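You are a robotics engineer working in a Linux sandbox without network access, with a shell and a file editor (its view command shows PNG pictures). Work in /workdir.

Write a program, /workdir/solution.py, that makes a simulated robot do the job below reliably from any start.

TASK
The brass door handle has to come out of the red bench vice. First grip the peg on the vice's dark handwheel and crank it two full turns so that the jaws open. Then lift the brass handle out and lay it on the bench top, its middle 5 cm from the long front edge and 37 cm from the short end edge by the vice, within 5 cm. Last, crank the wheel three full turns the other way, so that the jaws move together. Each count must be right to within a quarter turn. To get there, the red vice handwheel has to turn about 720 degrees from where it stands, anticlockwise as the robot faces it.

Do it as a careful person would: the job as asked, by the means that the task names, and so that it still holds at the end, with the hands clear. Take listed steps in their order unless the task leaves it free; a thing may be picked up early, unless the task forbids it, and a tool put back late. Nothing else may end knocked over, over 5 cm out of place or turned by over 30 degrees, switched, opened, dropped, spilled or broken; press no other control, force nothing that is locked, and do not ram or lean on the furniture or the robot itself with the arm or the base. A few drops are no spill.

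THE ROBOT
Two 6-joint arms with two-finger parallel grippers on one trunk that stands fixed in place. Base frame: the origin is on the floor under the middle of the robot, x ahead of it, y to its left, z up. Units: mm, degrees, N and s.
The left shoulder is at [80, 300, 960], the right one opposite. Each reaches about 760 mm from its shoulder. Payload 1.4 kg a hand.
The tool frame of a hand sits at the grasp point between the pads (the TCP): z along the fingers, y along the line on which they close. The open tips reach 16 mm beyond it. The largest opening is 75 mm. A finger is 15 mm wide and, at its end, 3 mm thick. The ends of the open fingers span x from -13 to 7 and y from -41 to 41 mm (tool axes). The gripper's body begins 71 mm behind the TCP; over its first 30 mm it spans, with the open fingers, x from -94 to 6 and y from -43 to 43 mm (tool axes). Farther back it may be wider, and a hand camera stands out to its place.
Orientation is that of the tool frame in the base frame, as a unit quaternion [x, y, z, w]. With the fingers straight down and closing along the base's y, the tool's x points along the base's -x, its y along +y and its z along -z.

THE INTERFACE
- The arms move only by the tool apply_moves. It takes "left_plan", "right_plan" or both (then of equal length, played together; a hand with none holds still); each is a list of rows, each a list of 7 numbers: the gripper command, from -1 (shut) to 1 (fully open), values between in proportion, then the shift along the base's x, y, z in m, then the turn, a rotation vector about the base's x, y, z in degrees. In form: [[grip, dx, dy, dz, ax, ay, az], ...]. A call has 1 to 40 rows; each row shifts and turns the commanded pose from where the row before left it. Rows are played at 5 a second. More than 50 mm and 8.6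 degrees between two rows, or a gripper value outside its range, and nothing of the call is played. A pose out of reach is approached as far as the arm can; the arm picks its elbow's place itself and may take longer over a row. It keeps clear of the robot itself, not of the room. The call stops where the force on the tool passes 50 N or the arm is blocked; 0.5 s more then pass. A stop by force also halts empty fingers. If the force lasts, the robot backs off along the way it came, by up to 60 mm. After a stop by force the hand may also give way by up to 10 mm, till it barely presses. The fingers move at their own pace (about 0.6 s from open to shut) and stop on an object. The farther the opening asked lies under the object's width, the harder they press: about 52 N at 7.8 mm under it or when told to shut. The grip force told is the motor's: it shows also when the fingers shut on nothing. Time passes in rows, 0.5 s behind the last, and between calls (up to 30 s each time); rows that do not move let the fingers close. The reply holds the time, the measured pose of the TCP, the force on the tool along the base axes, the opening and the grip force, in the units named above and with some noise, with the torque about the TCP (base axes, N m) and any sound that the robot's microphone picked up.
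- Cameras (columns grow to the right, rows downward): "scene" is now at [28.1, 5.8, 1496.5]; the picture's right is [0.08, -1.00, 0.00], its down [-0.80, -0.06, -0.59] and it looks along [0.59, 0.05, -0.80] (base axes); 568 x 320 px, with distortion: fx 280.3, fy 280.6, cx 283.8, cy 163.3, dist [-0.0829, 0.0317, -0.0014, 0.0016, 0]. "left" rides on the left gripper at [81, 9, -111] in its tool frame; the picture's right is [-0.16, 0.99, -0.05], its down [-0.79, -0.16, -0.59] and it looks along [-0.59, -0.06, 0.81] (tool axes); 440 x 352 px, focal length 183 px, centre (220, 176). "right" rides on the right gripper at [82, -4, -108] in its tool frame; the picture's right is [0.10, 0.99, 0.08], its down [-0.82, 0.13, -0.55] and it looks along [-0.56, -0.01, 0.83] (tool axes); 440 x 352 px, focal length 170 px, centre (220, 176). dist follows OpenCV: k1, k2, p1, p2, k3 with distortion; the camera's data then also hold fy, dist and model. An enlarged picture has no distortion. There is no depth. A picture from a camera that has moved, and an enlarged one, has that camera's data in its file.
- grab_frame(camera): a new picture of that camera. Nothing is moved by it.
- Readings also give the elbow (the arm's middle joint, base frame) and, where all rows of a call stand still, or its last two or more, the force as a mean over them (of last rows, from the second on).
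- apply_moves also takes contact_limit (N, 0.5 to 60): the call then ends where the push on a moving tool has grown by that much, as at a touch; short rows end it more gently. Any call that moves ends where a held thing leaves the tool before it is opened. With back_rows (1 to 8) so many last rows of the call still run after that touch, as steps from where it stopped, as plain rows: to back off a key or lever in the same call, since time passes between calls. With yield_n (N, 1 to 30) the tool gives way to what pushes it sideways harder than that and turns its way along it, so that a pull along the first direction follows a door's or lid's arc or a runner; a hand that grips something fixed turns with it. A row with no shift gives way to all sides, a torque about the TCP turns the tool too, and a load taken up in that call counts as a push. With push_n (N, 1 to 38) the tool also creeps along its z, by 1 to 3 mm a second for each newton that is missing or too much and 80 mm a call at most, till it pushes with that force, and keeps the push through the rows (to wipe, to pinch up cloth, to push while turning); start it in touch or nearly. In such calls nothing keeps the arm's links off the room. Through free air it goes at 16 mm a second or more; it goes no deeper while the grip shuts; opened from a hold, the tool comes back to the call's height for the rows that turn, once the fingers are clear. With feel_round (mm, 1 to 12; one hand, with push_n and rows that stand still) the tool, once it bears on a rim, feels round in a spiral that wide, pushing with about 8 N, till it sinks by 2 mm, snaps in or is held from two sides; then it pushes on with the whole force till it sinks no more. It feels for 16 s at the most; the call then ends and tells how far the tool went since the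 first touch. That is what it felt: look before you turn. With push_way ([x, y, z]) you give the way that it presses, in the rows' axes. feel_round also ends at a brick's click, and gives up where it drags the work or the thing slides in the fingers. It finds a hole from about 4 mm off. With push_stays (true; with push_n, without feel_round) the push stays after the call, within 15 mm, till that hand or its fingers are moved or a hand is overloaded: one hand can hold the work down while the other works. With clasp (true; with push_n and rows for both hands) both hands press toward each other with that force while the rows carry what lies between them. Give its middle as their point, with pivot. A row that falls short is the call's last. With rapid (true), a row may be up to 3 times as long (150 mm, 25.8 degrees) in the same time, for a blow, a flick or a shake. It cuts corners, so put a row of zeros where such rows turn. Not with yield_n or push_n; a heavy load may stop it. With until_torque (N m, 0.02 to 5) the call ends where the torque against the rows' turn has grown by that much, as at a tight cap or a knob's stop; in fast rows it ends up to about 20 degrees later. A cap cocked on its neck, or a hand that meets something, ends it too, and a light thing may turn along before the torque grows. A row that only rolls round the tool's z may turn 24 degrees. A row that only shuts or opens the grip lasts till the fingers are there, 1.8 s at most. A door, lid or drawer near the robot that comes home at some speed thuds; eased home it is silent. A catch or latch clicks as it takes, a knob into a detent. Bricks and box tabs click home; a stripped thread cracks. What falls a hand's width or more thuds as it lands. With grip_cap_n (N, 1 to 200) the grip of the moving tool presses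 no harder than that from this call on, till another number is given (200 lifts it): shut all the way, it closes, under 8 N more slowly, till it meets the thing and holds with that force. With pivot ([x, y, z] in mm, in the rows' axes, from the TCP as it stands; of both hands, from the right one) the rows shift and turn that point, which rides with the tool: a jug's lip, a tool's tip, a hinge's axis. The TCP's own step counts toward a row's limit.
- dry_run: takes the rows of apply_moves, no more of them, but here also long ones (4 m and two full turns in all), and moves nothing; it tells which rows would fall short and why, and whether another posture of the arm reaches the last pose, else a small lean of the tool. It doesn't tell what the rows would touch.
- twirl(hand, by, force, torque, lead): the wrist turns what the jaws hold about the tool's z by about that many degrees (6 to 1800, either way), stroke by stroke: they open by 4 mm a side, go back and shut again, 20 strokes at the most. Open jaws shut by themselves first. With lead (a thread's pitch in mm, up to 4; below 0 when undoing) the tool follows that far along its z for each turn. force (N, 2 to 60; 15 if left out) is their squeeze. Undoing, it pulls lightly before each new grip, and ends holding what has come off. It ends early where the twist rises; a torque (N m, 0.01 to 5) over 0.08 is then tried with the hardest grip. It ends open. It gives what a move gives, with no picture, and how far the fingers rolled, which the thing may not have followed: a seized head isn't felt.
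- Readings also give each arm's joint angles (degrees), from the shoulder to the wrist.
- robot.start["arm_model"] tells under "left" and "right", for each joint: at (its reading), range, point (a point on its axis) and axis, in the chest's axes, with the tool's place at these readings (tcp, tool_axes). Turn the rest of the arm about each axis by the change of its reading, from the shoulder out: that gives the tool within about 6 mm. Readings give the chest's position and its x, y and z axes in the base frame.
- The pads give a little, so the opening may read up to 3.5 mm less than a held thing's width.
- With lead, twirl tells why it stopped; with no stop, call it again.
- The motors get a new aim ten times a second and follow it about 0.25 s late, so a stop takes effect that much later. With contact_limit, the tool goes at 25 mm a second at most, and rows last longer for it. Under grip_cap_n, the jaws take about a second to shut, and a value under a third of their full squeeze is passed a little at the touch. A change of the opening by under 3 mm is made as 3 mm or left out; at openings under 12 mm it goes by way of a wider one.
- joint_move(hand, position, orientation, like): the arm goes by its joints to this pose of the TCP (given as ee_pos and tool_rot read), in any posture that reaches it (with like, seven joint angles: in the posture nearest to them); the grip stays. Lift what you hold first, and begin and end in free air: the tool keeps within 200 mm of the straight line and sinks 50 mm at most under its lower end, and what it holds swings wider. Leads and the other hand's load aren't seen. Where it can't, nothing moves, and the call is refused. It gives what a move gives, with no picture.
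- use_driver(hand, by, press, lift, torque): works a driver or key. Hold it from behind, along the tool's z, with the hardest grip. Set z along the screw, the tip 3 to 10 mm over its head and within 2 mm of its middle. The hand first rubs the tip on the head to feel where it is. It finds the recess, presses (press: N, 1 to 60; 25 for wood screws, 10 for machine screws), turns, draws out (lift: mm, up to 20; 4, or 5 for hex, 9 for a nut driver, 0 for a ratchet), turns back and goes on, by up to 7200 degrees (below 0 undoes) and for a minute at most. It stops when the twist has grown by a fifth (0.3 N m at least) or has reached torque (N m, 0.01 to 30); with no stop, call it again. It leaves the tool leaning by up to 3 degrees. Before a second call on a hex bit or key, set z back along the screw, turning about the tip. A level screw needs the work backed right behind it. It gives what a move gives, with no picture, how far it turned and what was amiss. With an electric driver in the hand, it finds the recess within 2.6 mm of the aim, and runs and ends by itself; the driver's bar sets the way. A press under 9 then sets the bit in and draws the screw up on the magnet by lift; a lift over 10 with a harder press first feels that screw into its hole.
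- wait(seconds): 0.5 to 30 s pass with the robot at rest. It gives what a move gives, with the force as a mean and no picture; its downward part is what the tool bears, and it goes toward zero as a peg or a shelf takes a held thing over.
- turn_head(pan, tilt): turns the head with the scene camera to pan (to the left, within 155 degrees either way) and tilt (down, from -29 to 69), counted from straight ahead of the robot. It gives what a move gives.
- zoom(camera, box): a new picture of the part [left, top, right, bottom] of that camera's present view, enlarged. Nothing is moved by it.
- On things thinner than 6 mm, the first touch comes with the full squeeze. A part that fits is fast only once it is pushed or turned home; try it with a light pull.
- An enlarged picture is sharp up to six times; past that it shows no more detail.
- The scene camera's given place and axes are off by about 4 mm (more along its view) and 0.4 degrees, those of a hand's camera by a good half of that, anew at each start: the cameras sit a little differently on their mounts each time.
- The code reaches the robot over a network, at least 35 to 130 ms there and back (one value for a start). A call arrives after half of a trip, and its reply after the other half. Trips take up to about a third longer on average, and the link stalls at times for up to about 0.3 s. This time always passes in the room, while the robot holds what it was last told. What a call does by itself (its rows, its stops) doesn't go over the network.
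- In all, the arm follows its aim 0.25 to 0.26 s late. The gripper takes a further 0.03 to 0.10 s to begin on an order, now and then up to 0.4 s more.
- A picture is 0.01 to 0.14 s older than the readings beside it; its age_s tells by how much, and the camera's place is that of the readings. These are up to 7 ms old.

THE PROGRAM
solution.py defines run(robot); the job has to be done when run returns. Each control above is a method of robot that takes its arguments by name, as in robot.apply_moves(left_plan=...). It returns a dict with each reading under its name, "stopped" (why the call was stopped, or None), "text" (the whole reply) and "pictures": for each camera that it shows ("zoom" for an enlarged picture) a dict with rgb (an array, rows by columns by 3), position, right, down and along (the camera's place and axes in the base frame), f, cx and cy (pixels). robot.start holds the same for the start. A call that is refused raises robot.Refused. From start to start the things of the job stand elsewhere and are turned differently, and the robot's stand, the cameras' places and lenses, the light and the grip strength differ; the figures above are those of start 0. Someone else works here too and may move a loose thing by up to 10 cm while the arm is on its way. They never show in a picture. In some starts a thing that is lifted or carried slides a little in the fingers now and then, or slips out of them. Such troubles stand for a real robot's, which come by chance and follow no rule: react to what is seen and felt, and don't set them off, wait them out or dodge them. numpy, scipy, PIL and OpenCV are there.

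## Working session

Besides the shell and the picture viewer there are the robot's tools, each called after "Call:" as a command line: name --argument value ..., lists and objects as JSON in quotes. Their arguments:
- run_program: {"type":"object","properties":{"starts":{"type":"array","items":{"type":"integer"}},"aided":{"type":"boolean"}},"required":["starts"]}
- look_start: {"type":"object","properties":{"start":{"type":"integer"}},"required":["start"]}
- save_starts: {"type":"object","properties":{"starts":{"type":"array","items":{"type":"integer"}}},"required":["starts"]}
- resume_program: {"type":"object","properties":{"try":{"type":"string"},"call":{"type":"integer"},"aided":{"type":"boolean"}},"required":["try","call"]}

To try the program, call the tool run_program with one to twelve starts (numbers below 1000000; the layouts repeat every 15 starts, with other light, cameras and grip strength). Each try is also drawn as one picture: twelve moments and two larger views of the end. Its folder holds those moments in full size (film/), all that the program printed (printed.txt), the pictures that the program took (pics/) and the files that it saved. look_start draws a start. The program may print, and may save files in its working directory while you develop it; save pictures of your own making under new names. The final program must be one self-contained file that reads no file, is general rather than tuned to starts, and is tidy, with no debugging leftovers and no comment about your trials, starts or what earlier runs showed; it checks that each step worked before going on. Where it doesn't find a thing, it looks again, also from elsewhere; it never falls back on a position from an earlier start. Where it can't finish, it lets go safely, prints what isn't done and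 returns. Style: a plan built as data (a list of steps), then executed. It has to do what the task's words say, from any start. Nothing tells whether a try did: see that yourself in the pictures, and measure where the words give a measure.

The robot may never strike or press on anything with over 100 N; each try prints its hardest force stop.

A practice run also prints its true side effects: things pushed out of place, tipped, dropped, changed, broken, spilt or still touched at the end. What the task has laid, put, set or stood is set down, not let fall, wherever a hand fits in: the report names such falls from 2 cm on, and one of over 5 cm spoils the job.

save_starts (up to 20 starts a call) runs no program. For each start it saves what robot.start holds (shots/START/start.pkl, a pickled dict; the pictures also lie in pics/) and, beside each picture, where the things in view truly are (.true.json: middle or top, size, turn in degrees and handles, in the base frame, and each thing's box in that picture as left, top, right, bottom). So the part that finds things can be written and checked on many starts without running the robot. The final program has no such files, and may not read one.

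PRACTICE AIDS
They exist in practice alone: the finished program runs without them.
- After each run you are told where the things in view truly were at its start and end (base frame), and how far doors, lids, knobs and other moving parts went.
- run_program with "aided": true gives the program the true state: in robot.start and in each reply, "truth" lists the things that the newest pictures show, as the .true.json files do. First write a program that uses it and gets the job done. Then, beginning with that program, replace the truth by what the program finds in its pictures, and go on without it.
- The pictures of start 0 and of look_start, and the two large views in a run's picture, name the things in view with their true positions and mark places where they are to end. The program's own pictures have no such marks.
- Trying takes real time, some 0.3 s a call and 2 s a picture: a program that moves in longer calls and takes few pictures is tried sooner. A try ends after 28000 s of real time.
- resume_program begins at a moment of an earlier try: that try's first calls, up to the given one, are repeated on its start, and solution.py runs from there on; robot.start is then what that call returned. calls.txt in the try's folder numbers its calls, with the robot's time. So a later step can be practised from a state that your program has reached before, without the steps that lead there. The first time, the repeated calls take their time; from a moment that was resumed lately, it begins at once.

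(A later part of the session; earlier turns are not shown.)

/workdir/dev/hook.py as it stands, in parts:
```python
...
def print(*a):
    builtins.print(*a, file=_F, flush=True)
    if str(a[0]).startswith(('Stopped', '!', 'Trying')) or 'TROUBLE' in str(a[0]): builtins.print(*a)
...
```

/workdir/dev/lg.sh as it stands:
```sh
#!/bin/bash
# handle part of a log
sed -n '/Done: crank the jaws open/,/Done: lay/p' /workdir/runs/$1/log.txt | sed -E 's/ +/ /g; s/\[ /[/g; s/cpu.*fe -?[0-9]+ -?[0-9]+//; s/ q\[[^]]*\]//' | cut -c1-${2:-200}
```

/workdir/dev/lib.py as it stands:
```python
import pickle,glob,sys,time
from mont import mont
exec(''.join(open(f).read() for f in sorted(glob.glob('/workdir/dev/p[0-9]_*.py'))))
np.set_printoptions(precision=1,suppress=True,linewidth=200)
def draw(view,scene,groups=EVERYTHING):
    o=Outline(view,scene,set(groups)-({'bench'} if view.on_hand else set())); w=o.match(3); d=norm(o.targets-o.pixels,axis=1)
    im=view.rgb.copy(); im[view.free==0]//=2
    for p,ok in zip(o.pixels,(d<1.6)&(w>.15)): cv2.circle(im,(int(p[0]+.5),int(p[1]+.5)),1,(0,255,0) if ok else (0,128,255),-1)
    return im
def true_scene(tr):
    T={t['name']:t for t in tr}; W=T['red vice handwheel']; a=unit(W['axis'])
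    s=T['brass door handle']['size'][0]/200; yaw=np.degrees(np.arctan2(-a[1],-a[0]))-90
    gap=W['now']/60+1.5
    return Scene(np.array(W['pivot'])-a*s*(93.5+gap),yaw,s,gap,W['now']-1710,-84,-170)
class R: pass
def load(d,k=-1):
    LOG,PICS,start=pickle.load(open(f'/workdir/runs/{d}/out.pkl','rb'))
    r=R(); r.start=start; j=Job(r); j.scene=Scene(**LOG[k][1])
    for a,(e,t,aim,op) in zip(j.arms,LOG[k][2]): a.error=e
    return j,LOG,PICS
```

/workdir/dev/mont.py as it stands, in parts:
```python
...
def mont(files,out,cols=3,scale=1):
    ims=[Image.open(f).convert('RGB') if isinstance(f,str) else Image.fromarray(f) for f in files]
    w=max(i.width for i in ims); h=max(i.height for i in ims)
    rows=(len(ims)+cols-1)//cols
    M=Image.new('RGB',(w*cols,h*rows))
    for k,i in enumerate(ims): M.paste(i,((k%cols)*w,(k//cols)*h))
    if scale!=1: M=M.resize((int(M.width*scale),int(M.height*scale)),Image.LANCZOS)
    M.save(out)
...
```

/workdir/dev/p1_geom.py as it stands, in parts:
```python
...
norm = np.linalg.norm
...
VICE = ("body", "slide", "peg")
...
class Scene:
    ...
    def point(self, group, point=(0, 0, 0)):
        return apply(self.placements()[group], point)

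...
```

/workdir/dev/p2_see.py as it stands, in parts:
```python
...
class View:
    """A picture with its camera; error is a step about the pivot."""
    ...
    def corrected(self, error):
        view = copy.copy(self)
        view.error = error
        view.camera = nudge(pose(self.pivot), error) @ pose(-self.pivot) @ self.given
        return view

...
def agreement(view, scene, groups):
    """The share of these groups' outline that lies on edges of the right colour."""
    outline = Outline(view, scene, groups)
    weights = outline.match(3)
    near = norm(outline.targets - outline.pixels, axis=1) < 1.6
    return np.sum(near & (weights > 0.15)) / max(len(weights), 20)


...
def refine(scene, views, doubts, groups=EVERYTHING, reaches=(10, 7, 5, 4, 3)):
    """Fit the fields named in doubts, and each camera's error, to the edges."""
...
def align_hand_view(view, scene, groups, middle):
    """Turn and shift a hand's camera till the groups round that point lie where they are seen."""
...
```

View /workdir/runs/014_start2/film.png

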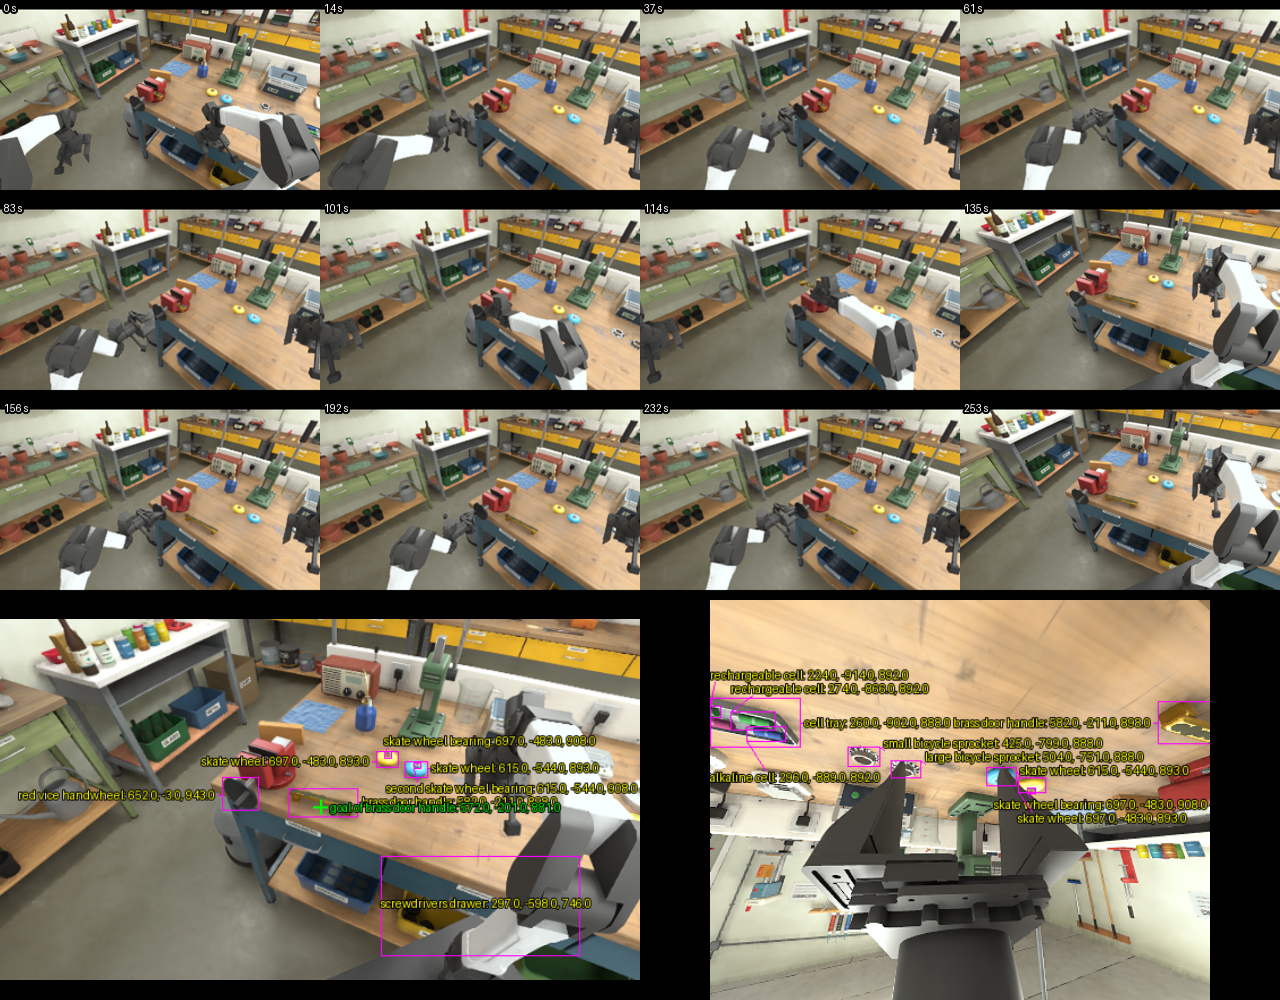

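```bash
cd /workdir && dev/lg.sh 014_start2 170
```

```text
Done: crank the jaws open by two turns
<find_handle>  h[2.9 -24.7 10. 0.6 -1.5 -8.4] hb[719.5 -70.9 946.1] 
 err [0.4 -0.3 0.7 0.1 -0. 0. ] agree [0.9, 0.61, 0.68, 0.67, 0.66]
<plan_carry>  h[2.9 -24.7 10. 0.6 -1.5 -8.4] hb[719.5 -70.9 946.1] 
 carry right 80 43 21 [-76.6 46.2 -44.7] [64.3 55.1 -53.2]
 #37 r t95 n20 p[586.5 -129.8 981.4] lag[2.4 5.8 -0.8 0.4 -0.2 0.5] F[-3.5 -2. 0.2] M[-4. 8. -6.] gap 75.0 
<calibrate>  h[4.5 -24.3 9.9 0.7 -1. -7.3] hb[718.7 -72.4 946. ] 
 err [-7.7 7.2 10.3 -2.9 -3.1 1.9] agree [0.79, 0.62, 0.0, 0.0, 0.88]
 #40 r t99 n5 p[612.9 -126.2 968.5] lag[2.6 0.6 -2.8 0.5 0.1 -0.4] F[-5.7 -2.4 -1.2] M[-2. -3. -1.] gap 61.0 
 #41 r t100 n1 p[615.4 -124.6 967.1] lag[2.2 -0.6 -3.6 0.6 0.1 -0.5] F[-5. -2.7 -1. ] M[-4. -1. 0.] gap 61.0 
 #42 r t101 n4 p[651. -120.7 950.3] lag[2.1 -1.4 -4.9 -0.1 0.7 0.3] F[-6.5 -1.8 0. ] M[3. -6. -4.] gap 61.0 
 #43 r t102 n1 p[651.5 -121.7 948.8] lag[1.7 -1.9 -5.6 -0.3 0.4 0. ] F[-7.8 -2.4 -0.1] M[-2. -4. -6.] gap 61.0 
 #44 r t104 n4 p[651.4 -122.2 947.5] lag[1.8 -1.4 -4.3 0. -0. -0.4] F[-1.9 -0.2 1.1] M[0. -3. 1.] gap 42.3 
<grip_handle>  h[4.5 -24.3 9.9 0.7 -1. -7.3] hb[718.7 -72.4 946. ] 
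 #45 r t105 n3 p[660.2 -131.8 957. ] lag[2.1 -2.2 -3.4 -0.3 0. 0.2] F[-0.4 1.1 -0.1] M[-1. -7. -7.] gap 42.1 
 #46 r t106 n2 p[659.3 -133.3 967. ] lag[3.1 -0.6 4.8 -0.1 -0.5 -0.2] F[-5.9 -2.8 -2.9] M[5. -5. 0.] gap 42.1 
 #47 r t107 n1 p[658.3 -133.2 968.8] lag[4.8 -0.4 10.4 0.1 -2.1 -0.5] F[-5.5 -2. -1.9] M[-1. 1. 4.] gap 42.1 
 #48 r t108 n1 p[658.9 -133. 968.5] lag[5.8 -0.4 16.6 0.5 -3. -0.8] F[-0.4 -0.6 -1.4] M[-6. 17. -1.] gap 42.1 
 #49 r t108 n1 p[659. -133.9 969.1] lag[6.8 0.6 22.2 0.9 -4. -0.8] F[5.8 2.3 -1.2] M[-8. 11. 2.] gap 42.1 
 #50 r t110 n2 p[654.7 -135.6 974.6] lag[11.1 2.3 36.5 1.7 -5.9 -0.7] F[-2.1 -1.8 -5.7] M[-10. 10. 6.] gap 42.1 
 #51 r t110 n2 p[658.6 -133.9 986.2] lag[11.6 2.7 42. 2.3 -6.9 -0.7] F[3.4 2.5 -2.7] M[-11. 28. 6.] gap 42.1 
 #52 r t112 n1 p[660.7 -134.8 992.3] lag[10.8 4.4 43.8 2.7 -7.1 -0.5] F[12.2 4.8 -2.2] M[-18. 33. 3.] gap 41.9 
 #53 r t112 n1 p[660.6 -132.9 994.9] lag[10.6 4. 44.2 2.8 -7.2 -0.4] F[3.8 0.1 -3.1] M[-18. 25. 8.] gap 41.6 
 #54 r t114 n5 p[664.8 -129. 1041.9] lag[6.3 -0. 41.7 3. -6.6 -0.4] F[8.5 2.7 -1.6] M[-21. 21. 4.] gap 41.6 
 #55 r t115 n1 p[660.5 -133.1 1041.6] lag[6.9 0.9 40.8 2.8 -6.8 -0.5] F[12.5 4.9 0.7] M[-23. 26. 1.] gap 41.6 
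<lift_handle>  h[4.5 -24.3 9.9 0.7 -1. -7.3] hb[718.7 -72.4 946. ] 
 #56 r t118 n12 p[508.4 -263.4 1060.6] lag[6.3 0.5 24.8 0.8 -5.2 0.3] F[4.6 1.6 -0.8] M[-18. 20. -8.] gap 41.6 
 #57 r t119 n2 p[504.2 -264.8 1049.1] lag[9.7 1.6 22.6 0.3 -5.3 0.1] F[5.7 1.8 0.9] M[-16. 35. -5.] gap 41.6 
 #58 r t121 n9 p[500.8 -265. 927.4] lag[13.1 1.8 19.6 0.2 -5. 0.2] F[0.7 -0.8 -0.2] M[-15. 31. -1.] gap 41.6 
 #59 r t122 n1 p[501.1 -266.3 913.6] lag[18.1 4.1 26.5 0.5 -6.2 0.7] F[-3.3 -1. -1.8] M[-7. 26. 0.] gap 41.6 
 #60 r t123 n1 p[508. -265.2 920.1] lag[16.2 5. 24.1 0.6 -5.6 0.6] F[0.9 -0.9 -0.7] M[-18. 31. -6.] gap 41.6 
 #61 r t125 n7 p[505.6 -265.3 903. ] lag[1.8 1.6 -4.1 0.3 -0.5 0.1] F[-3.1 -1.4 4.6] M[-12. 17. 2.] gap 41.6 
 #62 r t126 n2 p[512.9 -265. 902.5] lag[-5.5 1.3 -13.6 0.1 1.5 0.1] F[-0.6 0.7 6.4] M[-12. 31. 1.] gap 41.6 
 #63 r t127 n3 p[516.5 -266.8 905.9] lag[-9.1 3.1 -17. 0.5 2.8 0.4] F[-2. -0.9 4.1] M[3. 14. 0.] gap 53.6 
 #64 r t130 n11 p[471.5 -280. 952.2] lag[-4.5 -1.4 -0.7 0.1 0.5 0.2] F[2.9 1.9 -1.4] M[4. -5. -6.] gap 53.6 
<let_go>  h[203.9 -28.9 -35.7 -9.1 -1. 0.1] hb[573.4 -206.4 900.9] 
<lay_handle>  h[203.9 -28.9 -35.7 -9.1 -1. 0.1] hb[573.4 -206.4 900.9] 
 #65 r t133 n12 p[325.4 -495.1 1047.3] lag[-0.7 -2. 1.8 0. -0. -0.9] F[-3.8 3.5 -4.9] M[-4. -6. -2.] gap 74.5 
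<find_handle>  h[201.2 -21.1 -43.1 -4.4 0.2 6.3] hb[580.7 -210.1 893.6] 
 err [0.9 -0.3 -0.5 -0. -0.1 -0. ] agree [1.0, 0.54, 0.65, 1.0, 0.73]
Done: lay the handle on the bench
```

Call:
run_program --starts '[6,7,8,9,10,11,13,19,27,30]' --aided true

```text
start 6: the program ran to its end; ended at 244 s after 115 calls; force stops 0; side effects: none; picture: runs/015_start6/film.png
truly, at the start (base frame, mm): red vice handwheel middle [644.0, 3.0, 947.0], turned to 1740.0 degrees (shut 0.0, open 3600.0); brass door handle middle [718.0, -74.0, 954.0], turned 41.0 degrees; screwdrivers drawer middle [270.0, -582.0, 749.0], slid to 0.0 (shut 0.0, open 340.0); spanners drawer middle [655.0, -241.0, 749.0], slid to 0.0 (shut 0.0, open 340.0); skate wheel middle [585.0, -554.0, 896.0], turned 13.0 degrees; second skate wheel bearing middle [585.0, -554.0, 911.0], slid to 0.0 (shut 0.0, open 7.0); skate wheel middle [670.0, -485.0, 896.0], turned 85.0 degrees; skate wheel bearing middle [670.0, -485.0, 911.0], slid to 0.0 (shut 0.0, open 7.0)
truly, at the end (base frame, mm): red vice handwheel middle [648.0, -2.0, 947.0], turned to 1380.6 degrees (shut 0.0, open 3600.0); brass door handle middle [562.0, -203.0, 901.0], turned 40.0 degrees; main bench top [265.0, -965.0, 884.0], turned -138.0 degrees; second skate wheel bearing middle [585.0, -554.0, 911.0], slid to 0.0 (shut 0.0, open 7.0); skate wheel middle [585.0, -554.0, 896.0], turned 13.0 degrees; screwdrivers drawer middle [270.0, -582.0, 749.0], slid to 0.0 (shut 0.0, open 340.0); large bicycle sprocket middle [469.0, -744.0, 891.0], turned 42.0 degrees; small bicycle sprocket middle [389.0, -788.0, 891.0], turned 42.0 degrees; skate wheel bearing middle [670.0, -485.0, 911.0], slid to 0.0 (shut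 0.0, open 7.0); skate wheel middle [670.0, -485.0, 896.0], turned 85.0 degrees; rechargeable cell middle [236.0, -849.0, 895.0], turned -138.0 degrees; alkaline cell middle [257.0, -873.0, 895.0], turned -138.0 degrees; cell tray middle [220.0, -884.0, 891.0], turned -138.0 degrees; oak batten middle [739.0, -418.0, 919.0], turned 170.0 degrees; rechargeable cell middle [183.0, -896.0, 895.0], turned -138.0 degrees
truly, parts that move: red vice handwheel turns from 0 (shut) to 3600 (open) degrees: 1740 at the start, 1380.6 to 2459.1 on the way, 1380.6 at the end; screwdrivers drawer slides from 0 (shut) to 340 (open) mm: 0 at the start, 0 to 0 on the way, 0 at the end; spanners drawer slides from 0 (shut) to 340 (open) mm: 0 at the start, 0 to 0 on the way, 0 at the end; second skate wheel bearing slides from 0 (shut) to 7 (open) mm: 0 at the start, 0 to 0 on the way, 0 at the end; skate wheel bearing slides from 0 (shut) to 7 (open) mm: 0 at the start, 0 to 0 on the way, 0 at the end; red vice jaw slides from 0 (shut) to 60 (open) mm: 29 at the start, 23 to 41 on the way, 23 at the end

start 7: the program ran to its end; ended at 241 s after 116 calls; force stops 0; side effects: none; picture: runs/015_start7/film.png
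truly, at the start (base frame, mm): red vice handwheel middle [625.0, 58.0, 953.0], turned to 1740.0 degrees (shut 0.0, open 3600.0); brass door handle middle [712.0, -5.0, 960.0], turned 51.0 degrees; main bench top [419.0, -961.0, 890.0], turned -129.0 degrees; screwdrivers drawer middle [357.0, -583.0, 755.0], slid to 0.0 (shut 0.0, open 340.0); skate wheel middle [663.0, -505.0, 902.0], turned 57.0 degrees; second skate wheel bearing middle [663.0, -505.0, 917.0], slid to 0.0 (shut 0.0, open 7.0); spanners drawer middle [678.0, -180.0, 755.0], slid to 0.0 (shut 0.0, open 340.0); red vice jaw middle [704.0, 1.0, 967.0], slid to 29.0 (shut 0.0, open 60.0); skate wheel middle [735.0, -432.0, 902.0], turned 0.0 degrees; skate wheel bearing middle [735.0, -432.0, 917.0], slid to 0.0 (shut 0.0, open 7.0)
truly, at the end (base frame, mm): red vice handwheel middle [629.0, 54.0, 953.0], turned to 1379.8 degrees (shut 0.0, open 3600.0); brass door handle middle [575.0, -159.0, 907.0], turned 53.0 degrees; main bench top [419.0, -961.0, 890.0], turned -129.0 degrees; screwdrivers drawer middle [357.0, -583.0, 755.0], slid to 0.0 (shut 0.0, open 340.0); second skate wheel bearing middle [663.0, -505.0, 917.0], slid to 0.0 (shut 0.0, open 7.0); skate wheel middle [663.0, -505.0, 902.0], turned 57.0 degrees; small bicycle sprocket middle [511.0, -765.0, 897.0], turned 51.0 degrees; large bicycle sprocket middle [582.0, -707.0, 897.0], turned 51.0 degrees; rechargeable cell middle [370.0, -852.0, 901.0], turned -129.0 degrees; alkaline cell middle [395.0, -871.0, 901.0], turned -129.0 degrees; skate wheel bearing middle [735.0, -432.0, 917.0], slid to 0.0 (shut 0.0, open 7.0); skate wheel middle [735.0, -432.0, 902.0], turned 0.0 degrees; cell tray middle [361.0, -889.0, 897.0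], turned -129.0 degrees
truly, parts that move: red vice handwheel turns from 0 (shut) to 3600 (open) degrees: 1740 at the start, 1379.8 to 2457.1 on the way, 1379.8 at the end; screwdrivers drawer slides from 0 (shut) to 340 (open) mm: 0 at the start, 0 to 0 on the way, 0 at the end; second skate wheel bearing slides from 0 (shut) to 7 (open) mm: 0 at the start, 0 to 0 on the way, 0 at the end; spanners drawer slides from 0 (shut) to 340 (open) mm: 0 at the start, 0 to 0 on the way, 0 at the end; red vice jaw slides from 0 (shut) to 60 (open) mm: 29 at the start, 23 to 41 on the way, 23 at the end; skate wheel bearing slides from 0 (shut) to 7 (open) mm: 0 at the start, 0 to 0 on the way, 0 at the end

start 8: the program ran to its end; ended at 237 s after 108 calls; force stops 0; side effects: none; picture: runs/015_start8/film.png
truly, at the start (base frame, mm): red vice handwheel middle [645.0, -11.0, 966.0], turned to 1740.0 degrees (shut 0.0, open 3600.0); brass door handle middle [723.0, -89.0, 974.0], turned 42.0 degrees; main bench top [270.0, -1000.0, 903.0], turned -138.0 degrees; spanners drawer middle [659.0, -258.0, 765.0], slid to 0.0 (shut 0.0, open 346.0); screwdrivers drawer middle [270.0, -610.0, 765.0], slid to 0.0 (shut 0.0, open 346.0)
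truly, at the end (base frame, mm): red vice handwheel middle [649.0, -15.0, 966.0], turned to 1379.1 degrees (shut 0.0, open 3600.0); brass door handle middle [577.0, -216.0, 917.0], turned 42.0 degrees; main bench top [270.0, -1000.0, 903.0], turned -138.0 degrees; screwdrivers drawer middle [270.0, -610.0, 765.0], slid to 0.0 (shut 0.0, open 346.0); second skate wheel bearing middle [607.0, -584.0, 930.0], slid to 0.0 (shut 0.0, open 7.0); skate wheel middle [607.0, -584.0, 915.0], turned 92.0 degrees; large bicycle sprocket middle [476.0, -772.0, 910.0], turned 42.0 degrees; small bicycle sprocket middle [394.0, -819.0, 910.0], turned 42.0 degrees; skate wheel bearing middle [673.0, -510.0, 930.0], slid to 0.0 (shut 0.0, open 7.0); skate wheel middle [673.0, -510.0, 915.0], turned 9.0 degrees; rechargeable cell middle [239.0, -882.0, 914.0], turned -138.0 degrees; alkaline cell middle [261.0, -907.0, 914.0], turned -138.0 degrees; cell tray middle [223.0, -918.0, 910.0], turned -138.0 degrees
truly, parts that move: red vice handwheel turns from 0 (shut) to 3600 (open) degrees: 1740 at the start, 1379.1 to 2462.5 on the way, 1379.1 at the end; spanners drawer slides from 0 (shut) to 346 (open) mm: 0 at the start, 0 to 0 on the way, 0 at the end; screwdrivers drawer slides from 0 (shut) to 346 (open) mm: 0 at the start, 0 to 0 on the way, 0 at the end; second skate wheel bearing slides from 0 (shut) to 7 (open) mm: 0 at the start, 0 to 0 on the way, 0 at the end; skate wheel bearing slides from 0 (shut) to 7 (open) mm: 0 at the start, 0 to 0 on the way, 0 at the end; red vice jaw slides from 0 (shut) to 61 (open) mm: 29.5 at the start, 23.4 to 41.8 on the way, 23.4 at the end

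start 9: the program ran to its end; ended at 193 s after 89 calls; force stops 0; side effects: none; picture: runs/015_start9/film.png
truly, at the start (base frame, mm): red vice handwheel middle [612.0, 22.0, 958.0], turned to 1740.0 degrees (shut 0.0, open 3600.0); brass door handle middle [696.0, -50.0, 966.0], turned 47.0 degrees; main bench top [315.0, -997.0, 894.0], turned -133.0 degrees; spanners drawer middle [646.0, -225.0, 756.0], slid to 0.0 (shut 0.0, open 347.0); screwdrivers drawer middle [285.0, -607.0, 756.0], slid to 0.0 (shut 0.0, open 347.0); skate wheel middle [607.0, -541.0, 906.0], turned 14.0 degrees; second skate wheel bearing middle [607.0, -541.0, 922.0], slid to 0.0 (shut 0.0, open 7.0); skate wheel middle [689.0, -466.0, 906.0], turned 92.0 degrees; skate wheel bearing middle [689.0, -466.0, 922.0], slid to 0.0 (shut 0.0, open 7.0); red vice jaw middle [688.0, -43.0, 973.0], slid to 29.6 (shut 0.0, open 61.0)
truly, at the end (base frame, mm): red vice handwheel middle [603.0, 30.0, 957.0], turned to 2446.4 degrees (shut 0.0, open 3600.0); brass door handle middle [687.0, -42.0, 966.0], turned 47.0 degrees; main bench top [315.0, -997.0, 894.0], turned -133.0 degrees; second skate wheel bearing middle [607.0, -541.0, 922.0], slid to 0.0 (shut 0.0, open 7.0); screwdrivers drawer middle [285.0, -607.0, 756.0], slid to 0.0 (shut 0.0, open 347.0); skate wheel middle [607.0, -541.0, 906.0], turned 14.0 degrees; large bicycle sprocket middle [503.0, -753.0, 902.0], turned 47.0 degrees; small bicycle sprocket middle [425.0, -806.0, 902.0], turned 47.0 degrees; skate wheel bearing middle [689.0, -466.0, 922.0], slid to 0.0 (shut 0.0, open 7.0); skate wheel middle [689.0, -466.0, 906.0], turned 92.0 degrees; rechargeable cell middle [275.0, -882.0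, 905.0], turned -133.0 degrees; alkaline cell middle [299.0, -904.0, 905.0], turned -133.0 degrees
truly, parts that move: red vice handwheel turns from 0 (shut) to 3600 (open) degrees: 1740 at the start, 1740 to 2446.4 on the way, 2446.4 at the end; spanners drawer slides from 0 (shut) to 347 (open) mm: 0 at the start, 0 to 0 on the way, 0 at the end; screwdrivers drawer slides from 0 (shut) to 347 (open) mm: 0 at the start, 0 to 0 on the way, 0 at the end; second skate wheel bearing slides from 0 (shut) to 7 (open) mm: 0 at the start, 0 to 0 on the way, 0 at the end; skate wheel bearing slides from 0 (shut) to 7 (open) mm: 0 at the start, 0 to 0 on the way, 0 at the end; red vice jaw slides from 0 (shut) to 61 (open) mm: 29.6 at the start, 29.6 to 41.6 on the way, 41.6 at the end
<calibrate> TROUBLE the right hand's camera did not make out what it was to grip
<grip_handle> TROUBLE the right hand's camera did not make out what it was to grip
Trying again: the right hand's camera did not make out what it was to grip
<calibrate> TROUBLE the right hand's camera did not make out what it was to grip
<grip_handle> TROUBLE the right hand's camera did not make out what it was to grip
Trying again: the right hand's camera did not make out what it was to grip
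<calibrate> TROUBLE the right hand's camera did not make out what it was to grip
<grip_handle> TROUBLE the right hand's camera did not make out what it was to grip
Trying again: the right hand's camera did not make out what it was to grip
<calibrate> TROUBLE the right hand's camera did not make out what it was to grip
<grip_handle> TROUBLE the right hand's camera did not make out what it was to grip
Trying again: the right hand's camera did not make out what it was to grip
<calibrate> TROUBLE the right hand's camera did not make out what it was to grip
<grip_handle> TROUBLE the right hand's camera did not make out what it was to grip
Trying again: the right hand's camera did not make out what it was to grip
<calibrate> TROUBLE the right hand's camera did not make out what it was to grip
<grip_handle> TROUBLE the right hand's camera did not make out what it was to grip
Trying again: the right hand's camera did not make out what it was to grip
Stopped: the handle is 193 mm from its place. Not done: lay the handle on the bench; crank the jaws together by three turns; see that the handle still lies in its place

start 10: the program ran to its end; ended at 259 s after 125 calls; force stops 0; side effects: none; picture: runs/015_start10/film.png
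truly, at the start (base frame, mm): red vice handwheel middle [565.0, 71.0, 955.0], turned to 1740.0 degrees (shut 0.0, open 3600.0); brass door handle middle [676.0, 71.0, 962.0], turned 87.0 degrees; main bench top [1003.0, -895.0, 891.0], turned -93.0 degrees; red vice jaw middle [665.0, 71.0, 969.0], slid to 29.6 (shut 0.0, open 61.0); spanners drawer middle [751.0, -94.0, 753.0], slid to 0.0 (shut 0.0, open 347.0)
truly, at the end (base frame, mm): red vice handwheel middle [571.0, 71.0, 955.0], turned to 1385.8 degrees (shut 0.0, open 3600.0); brass door handle middle [650.0, -132.0, 908.0], turned 89.0 degrees; main bench top [1003.0, -895.0, 891.0], turned -93.0 degrees
truly, parts that move: red vice handwheel turns from 0 (shut) to 3600 (open) degrees: 1740 at the start, 1385.8 to 2457.7 on the way, 1385.8 at the end; red vice jaw slides from 0 (shut) to 61 (open) mm: 29.6 at the start, 23.6 to 41.8 on the way, 23.6 at the end; spanners drawer slides from 0 (shut) to 347 (open) mm: 0 at the start, 0 to 0 on the way, 0 at the end; screwdrivers drawer slides from 0 (shut) to 347 (open) mm: 0 at the start, 0 to 0 on the way, 0 at the end

start 11: the program ran to its end; ended at 236 s after 113 calls; force stops 0; side effects: none; picture: runs/015_start11/film.png
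truly, at the start (base frame, mm): red vice handwheel middle [598.0, 45.0, 948.0], turned to 1740.0 degrees (shut 0.0, open 3600.0); brass door handle middle [680.0, -25.0, 955.0], turned 47.0 degrees; screwdrivers drawer middle [283.0, -574.0, 750.0], slid to 0.0 (shut 0.0, open 340.0); spanners drawer middle [633.0, -196.0, 750.0], slid to 0.0 (shut 0.0, open 340.0); skate wheel middle [595.0, -519.0, 897.0], turned 115.0 degrees; second skate wheel bearing middle [595.0, -519.0, 912.0], slid to 0.0 (shut 0.0, open 7.0); red vice jaw middle [673.0, -18.0, 962.0], slid to 29.0 (shut 0.0, open 60.0); oak batten middle [730.0, -313.0, 920.0], turned -122.0 degrees; skate wheel middle [690.0, -448.0, 897.0], turned -2.0 degrees; skate wheel bearing middle [690.0, -448.0, 912.0], slid to 0.0 (shut 0.0, open 7.0)
truly, at the end (base frame, mm): red vice handwheel middle [602.0, 41.0, 948.0], turned to 1384.1 degrees (shut 0.0, open 3600.0); brass door handle middle [538.0, -164.0, 902.0], turned 52.0 degrees; main bench top [316.0, -955.0, 885.0], turned -133.0 degrees; second skate wheel bearing middle [595.0, -519.0, 912.0], slid to 0.0 (shut 0.0, open 7.0); skate wheel middle [595.0, -519.0, 897.0], turned 115.0 degrees; screwdrivers drawer middle [283.0, -574.0, 750.0], slid to 0.0 (shut 0.0, open 340.0); large bicycle sprocket middle [498.0, -715.0, 893.0], turned 47.0 degrees; small bicycle sprocket middle [422.0, -767.0, 893.0], turned 47.0 degrees; skate wheel bearing middle [690.0, -448.0, 912.0], slid to 0.0 (shut 0.0, open 7.0); skate wheel middle [690.0, -448.0, 897.0], turned -2.0 degrees; rechargeable cell middle [276.0, -843.0, 896.0], turned -133.0 degrees; alkaline cell middle [299.0, -865.0, 896.0], turned -133.0 degrees; cell tray middle [264.0, -880.0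, 892.0], turned -133.0 degrees; oak batten middle [730.0, -313.0, 920.0], turned -122.0 degrees
truly, parts that move: red vice handwheel turns from 0 (shut) to 3600 (open) degrees: 1740 at the start, 1384.1 to 2457.4 on the way, 1384.1 at the end; screwdrivers drawer slides from 0 (shut) to 340 (open) mm: 0 at the start, 0 to 0 on the way, 0 at the end; spanners drawer slides from 0 (shut) to 340 (open) mm: 0 at the start, 0 to 0 on the way, 0 at the end; second skate wheel bearing slides from 0 (shut) to 7 (open) mm: 0 at the start, 0 to 0 on the way, 0 at the end; red vice jaw slides from 0 (shut) to 60 (open) mm: 29 at the start, 23.1 to 41 on the way, 23.1 at the end; skate wheel bearing slides from 0 (shut) to 7 (open) mm: 0 at the start, 0 to 0 on the way, 0 at the end

start 13: the program ran to its end; ended at 282 s after 145 calls; force stops 0; side effects: none; picture: runs/015_start13/film.png
truly, at the start (base frame, mm): red vice handwheel middle [620.0, -45.0, 935.0], turned to 1740.0 degrees (shut 0.0, open 3600.0); brass door handle middle [690.0, -125.0, 942.0], turned 39.0 degrees; main bench top [191.0, -991.0, 872.0], turned -141.0 degrees; spanners drawer middle [618.0, -288.0, 737.0], slid to 0.0 (shut 0.0, open 340.0); red vice jaw middle [684.0, -118.0, 949.0], slid to 29.0 (shut 0.0, open 60.0); oak batten middle [726.0, -396.0, 907.0], turned -158.0 degrees; skate wheel middle [637.0, -543.0, 884.0], turned 84.0 degrees; skate wheel bearing middle [637.0, -543.0, 899.0], slid to 0.0 (shut 0.0, open 7.0); screwdrivers drawer middle [215.0, -609.0, 737.0], slid to 0.0 (shut 0.0, open 340.0)
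truly, at the end (base frame, mm): red vice handwheel middle [623.0, -49.0, 935.0], turned to 1380.0 degrees (shut 0.0, open 3600.0); brass door handle middle [519.0, -244.0, 889.0], turned 38.0 degrees; second skate wheel bearing middle [546.0, -606.0, 899.0], slid to 0.0 (shut 0.0, open 7.0); skate wheel middle [546.0, -606.0, 884.0], turned 41.0 degrees; large bicycle sprocket middle [407.0, -781.0, 880.0], turned 39.0 degrees; screwdrivers drawer middle [215.0, -609.0, 737.0], slid to 0.0 (shut 0.0, open 340.0); small bicycle sprocket middle [324.0, -821.0, 880.0], turned 39.0 degrees; skate wheel bearing middle [637.0, -543.0, 899.0], slid to 0.0 (shut 0.0, open 7.0); skate wheel middle [637.0, -543.0, 884.0], turned 84.0 degrees
truly, parts that move: red vice handwheel turns from 0 (shut) to 3600 (open) degrees: 1740 at the start, 1380 to 2457.9 on the way, 1380 at the end; spanners drawer slides from 0 (shut) to 340 (open) mm: 0 at the start, 0 to 0 on the way, 0 at the end; red vice jaw slides from 0 (shut) to 60 (open) mm: 29 at the start, 23 to 41 on the way, 23 at the end; skate wheel bearing slides from 0 (shut) to 7 (open) mm: 0 at the start, 0 to 0 on the way, 0 at the end; screwdrivers drawer slides from 0 (shut) to 340 (open) mm: 0 at the start, 0 to 0 on the way, 0 at the end; arbor press ram slides from 0 (shut) to 60 (open) mm: 0 at the start, 0 to 0 on the way, 0 at the end; second skate wheel bearing slides from 0 (shut) to 7 (open) mm: 0 at the start, 0 to 0 on the way, 0 at the end
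<lay_handle> TROUBLE the handle slipped out of the fingers
Trying again: the handle slipped out of the fingers

start 19: the program ran to its end; ended at 246 s after 119 calls; force stops 0; side effects: none; picture: runs/015_start19/film.png
truly, at the start (base frame, mm): red vice handwheel middle [649.0, 16.0, 966.0], turned to 1740.0 degrees (shut 0.0, open 3600.0); brass door handle middle [730.0, -61.0, 973.0], turned 44.0 degrees; main bench top [307.0, -985.0, 902.0], turned -136.0 degrees; screwdrivers drawer middle [295.0, -595.0, 765.0], slid to 0.0 (shut 0.0, open 346.0); spanners drawer middle [672.0, -231.0, 765.0], slid to 0.0 (shut 0.0, open 346.0); skate wheel middle [629.0, -552.0, 914.0], turned 63.0 degrees; second skate wheel bearing middle [629.0, -552.0, 930.0], slid to 0.0 (shut 0.0, open 7.0)
truly, at the end (base frame, mm): red vice handwheel middle [653.0, 11.0, 966.0], turned to 1380.2 degrees (shut 0.0, open 3600.0); brass door handle middle [578.0, -191.0, 919.0], turned 44.0 degrees; main bench top [307.0, -985.0, 902.0], turned -136.0 degrees; screwdrivers drawer middle [295.0, -595.0, 765.0], slid to 0.0 (shut 0.0, open 346.0); second skate wheel bearing middle [629.0, -552.0, 930.0], slid to 0.0 (shut 0.0, open 7.0); skate wheel middle [629.0, -552.0, 914.0], turned 63.0 degrees; large bicycle sprocket middle [505.0, -751.0, 910.0], turned 44.0 degrees; small bicycle sprocket middle [425.0, -800.0, 910.0], turned 44.0 degrees; skate wheel bearing middle [711.0, -476.0, 930.0], slid to 0.0 (shut 0.0, open 7.0); skate wheel middle [711.0, -476.0, 914.0], turned 96.0 degrees; rechargeable cell middle [272.0, -868.0, 913.0], turned -136.0 degrees; alkaline cell middle [295.0, -892.0, 913.0], turned -136.0 degrees
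truly, parts that move: red vice handwheel turns from 0 (shut) to 3600 (open) degrees: 1740 at the start, 1380.2 to 2462.5 on the way, 1380.2 at the end; screwdrivers drawer slides from 0 (shut) to 346 (open) mm: 0 at the start, 0 to 0 on the way, 0 at the end; spanners drawer slides from 0 (shut) to 346 (open) mm: 0 at the start, 0 to 0 on the way, 0 at the end; second skate wheel bearing slides from 0 (shut) to 7 (open) mm: 0 at the start, 0 to 0 on the way, 0 at the end; skate wheel bearing slides from 0 (shut) to 7 (open) mm: 0 at the start, 0 to 0 on the way, 0 at the end; red vice jaw slides from 0 (shut) to 61 (open) mm: 29.5 at the start, 23.4 to 41.8 on the way, 23.4 at the end

start 27: the program ran to its end; ended at 297 s after 152 calls; force stops 0; side effects: none; picture: runs/015_start27/film.png
truly, at the start (base frame, mm): red vice handwheel middle [609.0, -79.0, 939.0], turned to 1740.0 degrees (shut 0.0, open 3600.0); brass door handle middle [680.0, -160.0, 946.0], turned 38.0 degrees; main bench top [178.0, -1025.0, 876.0], turned -142.0 degrees; spanners drawer middle [608.0, -323.0, 741.0], slid to 0.0 (shut 0.0, open 340.0); screwdrivers drawer middle [204.0, -643.0, 741.0], slid to 0.0 (shut 0.0, open 340.0); red vice jaw middle [674.0, -153.0, 953.0], slid to 29.0 (shut 0.0, open 60.0); skate wheel middle [608.0, -572.0, 888.0], turned 5.0 degrees; skate wheel bearing middle [608.0, -572.0, 903.0], slid to 0.0 (shut 0.0, open 7.0)
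truly, at the end (base frame, mm): red vice handwheel middle [613.0, -84.0, 939.0], turned to 1381.4 degrees (shut 0.0, open 3600.0); brass door handle middle [532.0, -284.0, 890.0], turned 39.0 degrees; second skate wheel bearing middle [521.0, -624.0, 903.0], slid to 0.0 (shut 0.0, open 7.0); skate wheel middle [521.0, -624.0, 888.0], turned 108.0 degrees; skate wheel bearing middle [608.0, -572.0, 903.0], slid to 0.0 (shut 0.0, open 7.0); screwdrivers drawer middle [204.0, -643.0, 741.0], slid to 0.0 (shut 0.0, open 340.0); large bicycle sprocket middle [394.0, -815.0, 883.0], turned 38.0 degrees; skate wheel middle [608.0, -572.0, 888.0], turned 5.0 degrees; small bicycle sprocket middle [311.0, -855.0, 883.0], turned 38.0 degrees; arbor press ram middle [682.0, -759.0, 1107.0], slid to 0.0 (shut 0.0, open 60.0)
truly, parts that move: red vice handwheel turns from 0 (shut) to 3600 (open) degrees: 1740 at the start, 1381.4 to 2455.2 on the way, 1381.4 at the end; spanners drawer slides from 0 (shut) to 340 (open) mm: 0 at the start, 0 to 0 on the way, 0 at the end; screwdrivers drawer slides from 0 (shut) to 340 (open) mm: 0 at the start, 0 to 0 on the way, 0 at the end; red vice jaw slides from 0 (shut) to 60 (open) mm: 29 at the start, 23 to 40.9 on the way, 23 at the end; skate wheel bearing slides from 0 (shut) to 7 (open) mm: 0 at the start, 0 to 0 on the way, 0 at the end; second skate wheel bearing slides from 0 (shut) to 7 (open) mm: 0 at the start, 0 to 0 on the way, 0 at the end; arbor press ram slides from 0 (shut) to 60 (open) mm: 0 at the start, 0 to 0 on the way, 0 at the end
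<lay_handle> TROUBLE the handle slipped out of the fingers
Trying again: the handle slipped out of the fingers

start 30: the program ran to its end; ended at 244 s after 116 calls; force stops 0; side effects: none; picture: runs/015_start30/film.png
truly, at the start (base frame, mm): red vice handwheel middle [553.0, 79.0, 945.0], turned to 1740.0 degrees (shut 0.0, open 3600.0); brass door handle middle [660.0, 91.0, 952.0], turned 94.0 degrees; main bench top [1091.0, -810.0, 882.0], turned -86.0 degrees; red vice jaw middle [650.0, 91.0, 960.0], slid to 29.0 (shut 0.0, open 60.0); spanners drawer middle [753.0, -60.0, 747.0], slid to 0.0 (shut 0.0, open 340.0)
truly, at the end (base frame, mm): red vice handwheel middle [559.0, 80.0, 945.0], turned to 1380.6 degrees (shut 0.0, open 3600.0); brass door handle middle [672.0, -111.0, 899.0], turned 100.0 degrees; main bench top [1091.0, -810.0, 882.0], turned -86.0 degrees
truly, parts that move: red vice handwheel turns from 0 (shut) to 3600 (open) degrees: 1740 at the start, 1380.6 to 2460 on the way, 1380.6 at the end; red vice jaw slides from 0 (shut) to 60 (open) mm: 29 at the start, 23 to 41 on the way, 23 at the end; spanners drawer slides from 0 (shut) to 340 (open) mm: 0 at the start, 0 to 0 on the way, 0 at the end; second skate wheel bearing slides from 0 (shut) to 7 (open) mm: 0 at the start, 0 to 0 on the way, 0 at the end; screwdrivers drawer slides from 0 (shut) to 340 (open) mm: 0 at the start, 0 to 0 on the way, 0 at the end
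```

```bash
cd /workdir && grep -E '^<|err' runs/015_start9/log.txt | sed -E 's/ +/ /g' | cut -c1-190 | head -20; ls runs/015_start9/pics | head -30; cat > dev/t12.py <<'EOF'
from lib import *
d=sys.argv[1]; k=int(sys.argv[2])
j,LOG,PICS=load(d,k)
n=LOG[k][3]; print(LOG[k][0],n)
ims=[]
for N,p,tr,arms in PICS:
    if N>n and len(ims)<4 and 'zoom' in p and p['zoom']['position'][2]<1300:
        i=int(np.argmin([norm(a[0][:3,3]-p['zoom']['position']) for a in arms])); rd,gap,err=arms[i]
        v=View(p['zoom'],rd,gap).corrected(err)
        groups=(*VICE,'handle'); point=j.scene.point('handle',40*X)
        ims.append(draw(v,j.scene))
        v2=align_hand_view(v,j.scene,groups,point)
        s,(v3,)=refine(j.scene,[v2],{"handle": (4, 3, 1, 3, 2, 2)})
        print(N,v3.error,norm(v3.error/v3.doubt),agreement(v3,s,groups),[round(float(agreement(v3,s,(g,))),2) for g in groups])
        ims.append(draw(v3,s))
mont('/workdir/dev/o.png',2,1.3,ims)
EOF
cd dev; cat mont.py | head -20; python3 - <<'EOF'
import pickle
LOG,PICS,start=pickle.load(open('/workdir/runs/015_start9/out.pkl','rb'))
print([(i,l[0],l[3]) for i,l in enumerate(LOG)][:16])
EOF
```

```text
<find_vice> cpu 0.7 o[702.6 -67.7 965.2] yaw -133.8 s 1.000 gap 29.0 peg 30 fe -82 -168 h[ 0. -18. 10. 0. 0. 0.] hb[689.6 -55.2 975.2] 
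<survey> cpu 0.4 o[705.1 -68.5 963.3] yaw -133.8 s 1.000 gap 29.9 peg 28 fe -84 -167 h[ 0.4 -20.3 10. 0.1 0.6 -0.2] hb[690.1 -54.7 973.3] 
<read_wheel> cpu 0.1 o[705.1 -68.5 963.3] yaw -133.8 s 1.000 gap 29.9 peg 29 fe -84 -167 h[ 0.4 -20.3 10. 0.1 0.6 -0.2] hb[690.1 -54.7 973.3] 
<calibrate> cpu 0.7 o[736.4 -71.4 937.1] yaw -133.8 s 1.046 gap 30.1 peg 28 fe -84 -167 h[ 0.4 -20.2 9.9 0.2 1. 0. ] hb[720.9 -57.1 947.5] 
 err [-1.6 0. 3.4 -2.8 -5.7 0. ] agree [0.45, 0.98, 0.75, 0.36, 0.78]
<make_stroke> cpu 0.1 o[736.4 -71.4 937.1] yaw -133.8 s 1.046 gap 33.0 peg 204 fe -84 -167 h[ 0.4 -20.2 9.9 0.2 1. 0. ] hb[720.9 -57.1 947.5] 
<make_stroke> cpu 0.1 o[736.4 -71.4 937.1] yaw -133.8 s 1.046 gap 35.9 peg 382 fe -84 -167 h[ 0.4 -20.2 9.9 0.2 1. 0. ] hb[720.9 -57.1 947.5] 
<make_stroke> cpu 0.1 o[736.4 -71.4 937.1] yaw -133.8 s 1.046 gap 38.9 peg 560 fe -84 -167 h[ 0.4 -20.2 9.9 0.2 1. 0. ] hb[720.9 -57.1 947.5] 
<make_stroke> cpu 0.1 o[736.4 -71.4 937.1] yaw -133.8 s 1.046 gap 40.4 peg 651 fe -84 -167 h[ 0.4 -20.2 9.9 0.2 1. 0. ] hb[720.9 -57.1 947.5] 
<make_stroke> cpu 0.1 o[736.4 -71.4 937.1] yaw -133.8 s 1.046 gap 42.0 peg 744 fe -84 -167 h[ 0.4 -20.2 9.9 0.2 1. 0. ] hb[720.9 -57.1 947.5] 
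<read_wheel> cpu 0.2 o[736.4 -71.4 937.1] yaw -133.8 s 1.046 gap 41.9 peg 736 fe -84 -167 h[ 0.4 -20.2 9.9 0.2 1. 0. ] hb[720.9 -57.1 947.5] 
<crank> cpu 1.6 o[736.4 -71.4 937.1] yaw -133.8 s 1.046 gap 41.9 peg 736 fe -84 -167 h[ 0.4 -20.2 9.9 0.2 1. 0. ] hb[720.9 -57.1 947.5] 
<find_handle> cpu 0.8 o[736.4 -71.4 937.1] yaw -133.8 s 1.046 gap 41.9 peg 736 fe -84 -167 h[ 0.6 -32.5 10. 0.1 0.4 -0.3] hb[711.5 -48.3 947.6] 
 err [ 0.4 -0.4 0.2 0.1 0.1 -0. ] agree [0.89, 0.64, 0.9, 0.86, 0.8]
<plan_carry> cpu 2.3 o[736.4 -71.4 937.1] yaw -133.8 s 1.046 gap 41.9 peg 736 fe -84 -167 h[ 0.6 -32.5 10. 0.1 0.4 -0.3] hb[711.5 -48.3 947.6] 
<calibrate> TROUBLE the right hand's camera did not make out what it was to grip
<grip_handle> TROUBLE the right hand's camera did not make out what it was to grip
<let_go> cpu 0.0 o[736.4 -71.4 937.1] yaw -133.8 s 1.046 gap 41.9 peg 736 fe -84 -167 h[ 0.6 -32.5 10. 0.1 0.4 -0.3] hb[711.5 -48.3 947.6] 
<find_handle> cpu 0.8 o[736.4 -71.4 937.1] yaw -133.8 s 1.046 gap 41.9 peg 736 fe -84 -167 h[ 0.6 -32.5 10. -0.1 0.4 -0.4] hb[711.5 -48.3 947.6] 
 err [ 0.5 -0.5 0.4 0.1 0.1 -0. ] agree [0.9, 0.63, 0.96, 0.89, 0.77]
000_left.json
000_left.png
000_right.json
000_right.png
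000_scene.json
000_scene.png
002_scene.json
002_scene.png
003_zoom.json
003_zoom.png
007_zoom.json
007_zoom.png
008_zoom.json
008_zoom.png
012_zoom.json
012_zoom.png
053_zoom.json
053_zoom.png
054_zoom.json
054_zoom.png
058_zoom.json
058_zoom.png
061_zoom.json
061_zoom.png
064_zoom.json
064_zoom.png
068_zoom.json
068_zoom.png
071_zoom.json
071_zoom.png
import sys
from PIL import Image
def mont(files,out,cols=3,scale=1):
    ims=[Image.open(f).convert('RGB') if isinstance(f,str) else Image.fromarray(f) for f in files]
    w=max(i.width for i in ims); h=max(i.height for i in ims)
    rows=(len(ims)+cols-1)//cols
    M=Image.new('RGB',(w*cols,h*rows))
    for k,i in enumerate(ims): M.paste(i,((k%cols)*w,(k//cols)*h))
    if scale!=1: M=M.resize((int(M.width*scale),int(M.height*scale)),Image.LANCZOS)
    M.save(out)
if __name__=='__main__':
    mont(sys.argv[4:],sys.argv[1],int(sys.argv[2]),float(sys.argv[3]))
[(0, 'find_vice', 3), (1, 'survey', 6), (2, 'read_wheel', 7), (3, 'calibrate', 10), (4, 'make_stroke', 17), (5, 'make_stroke', 22), (6, 'make_stroke', 27), (7, 'make_stroke', 32), (8, 'make_stroke', 37), (9, 'read_wheel', 40), (10, 'crank', 40), (11, 'find_handle', 41), (12, 'plan_carry', 41), (13, 'let_go', 47), (14, 'find_handle', 49), (15, 'plan_carry', 49)]
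```

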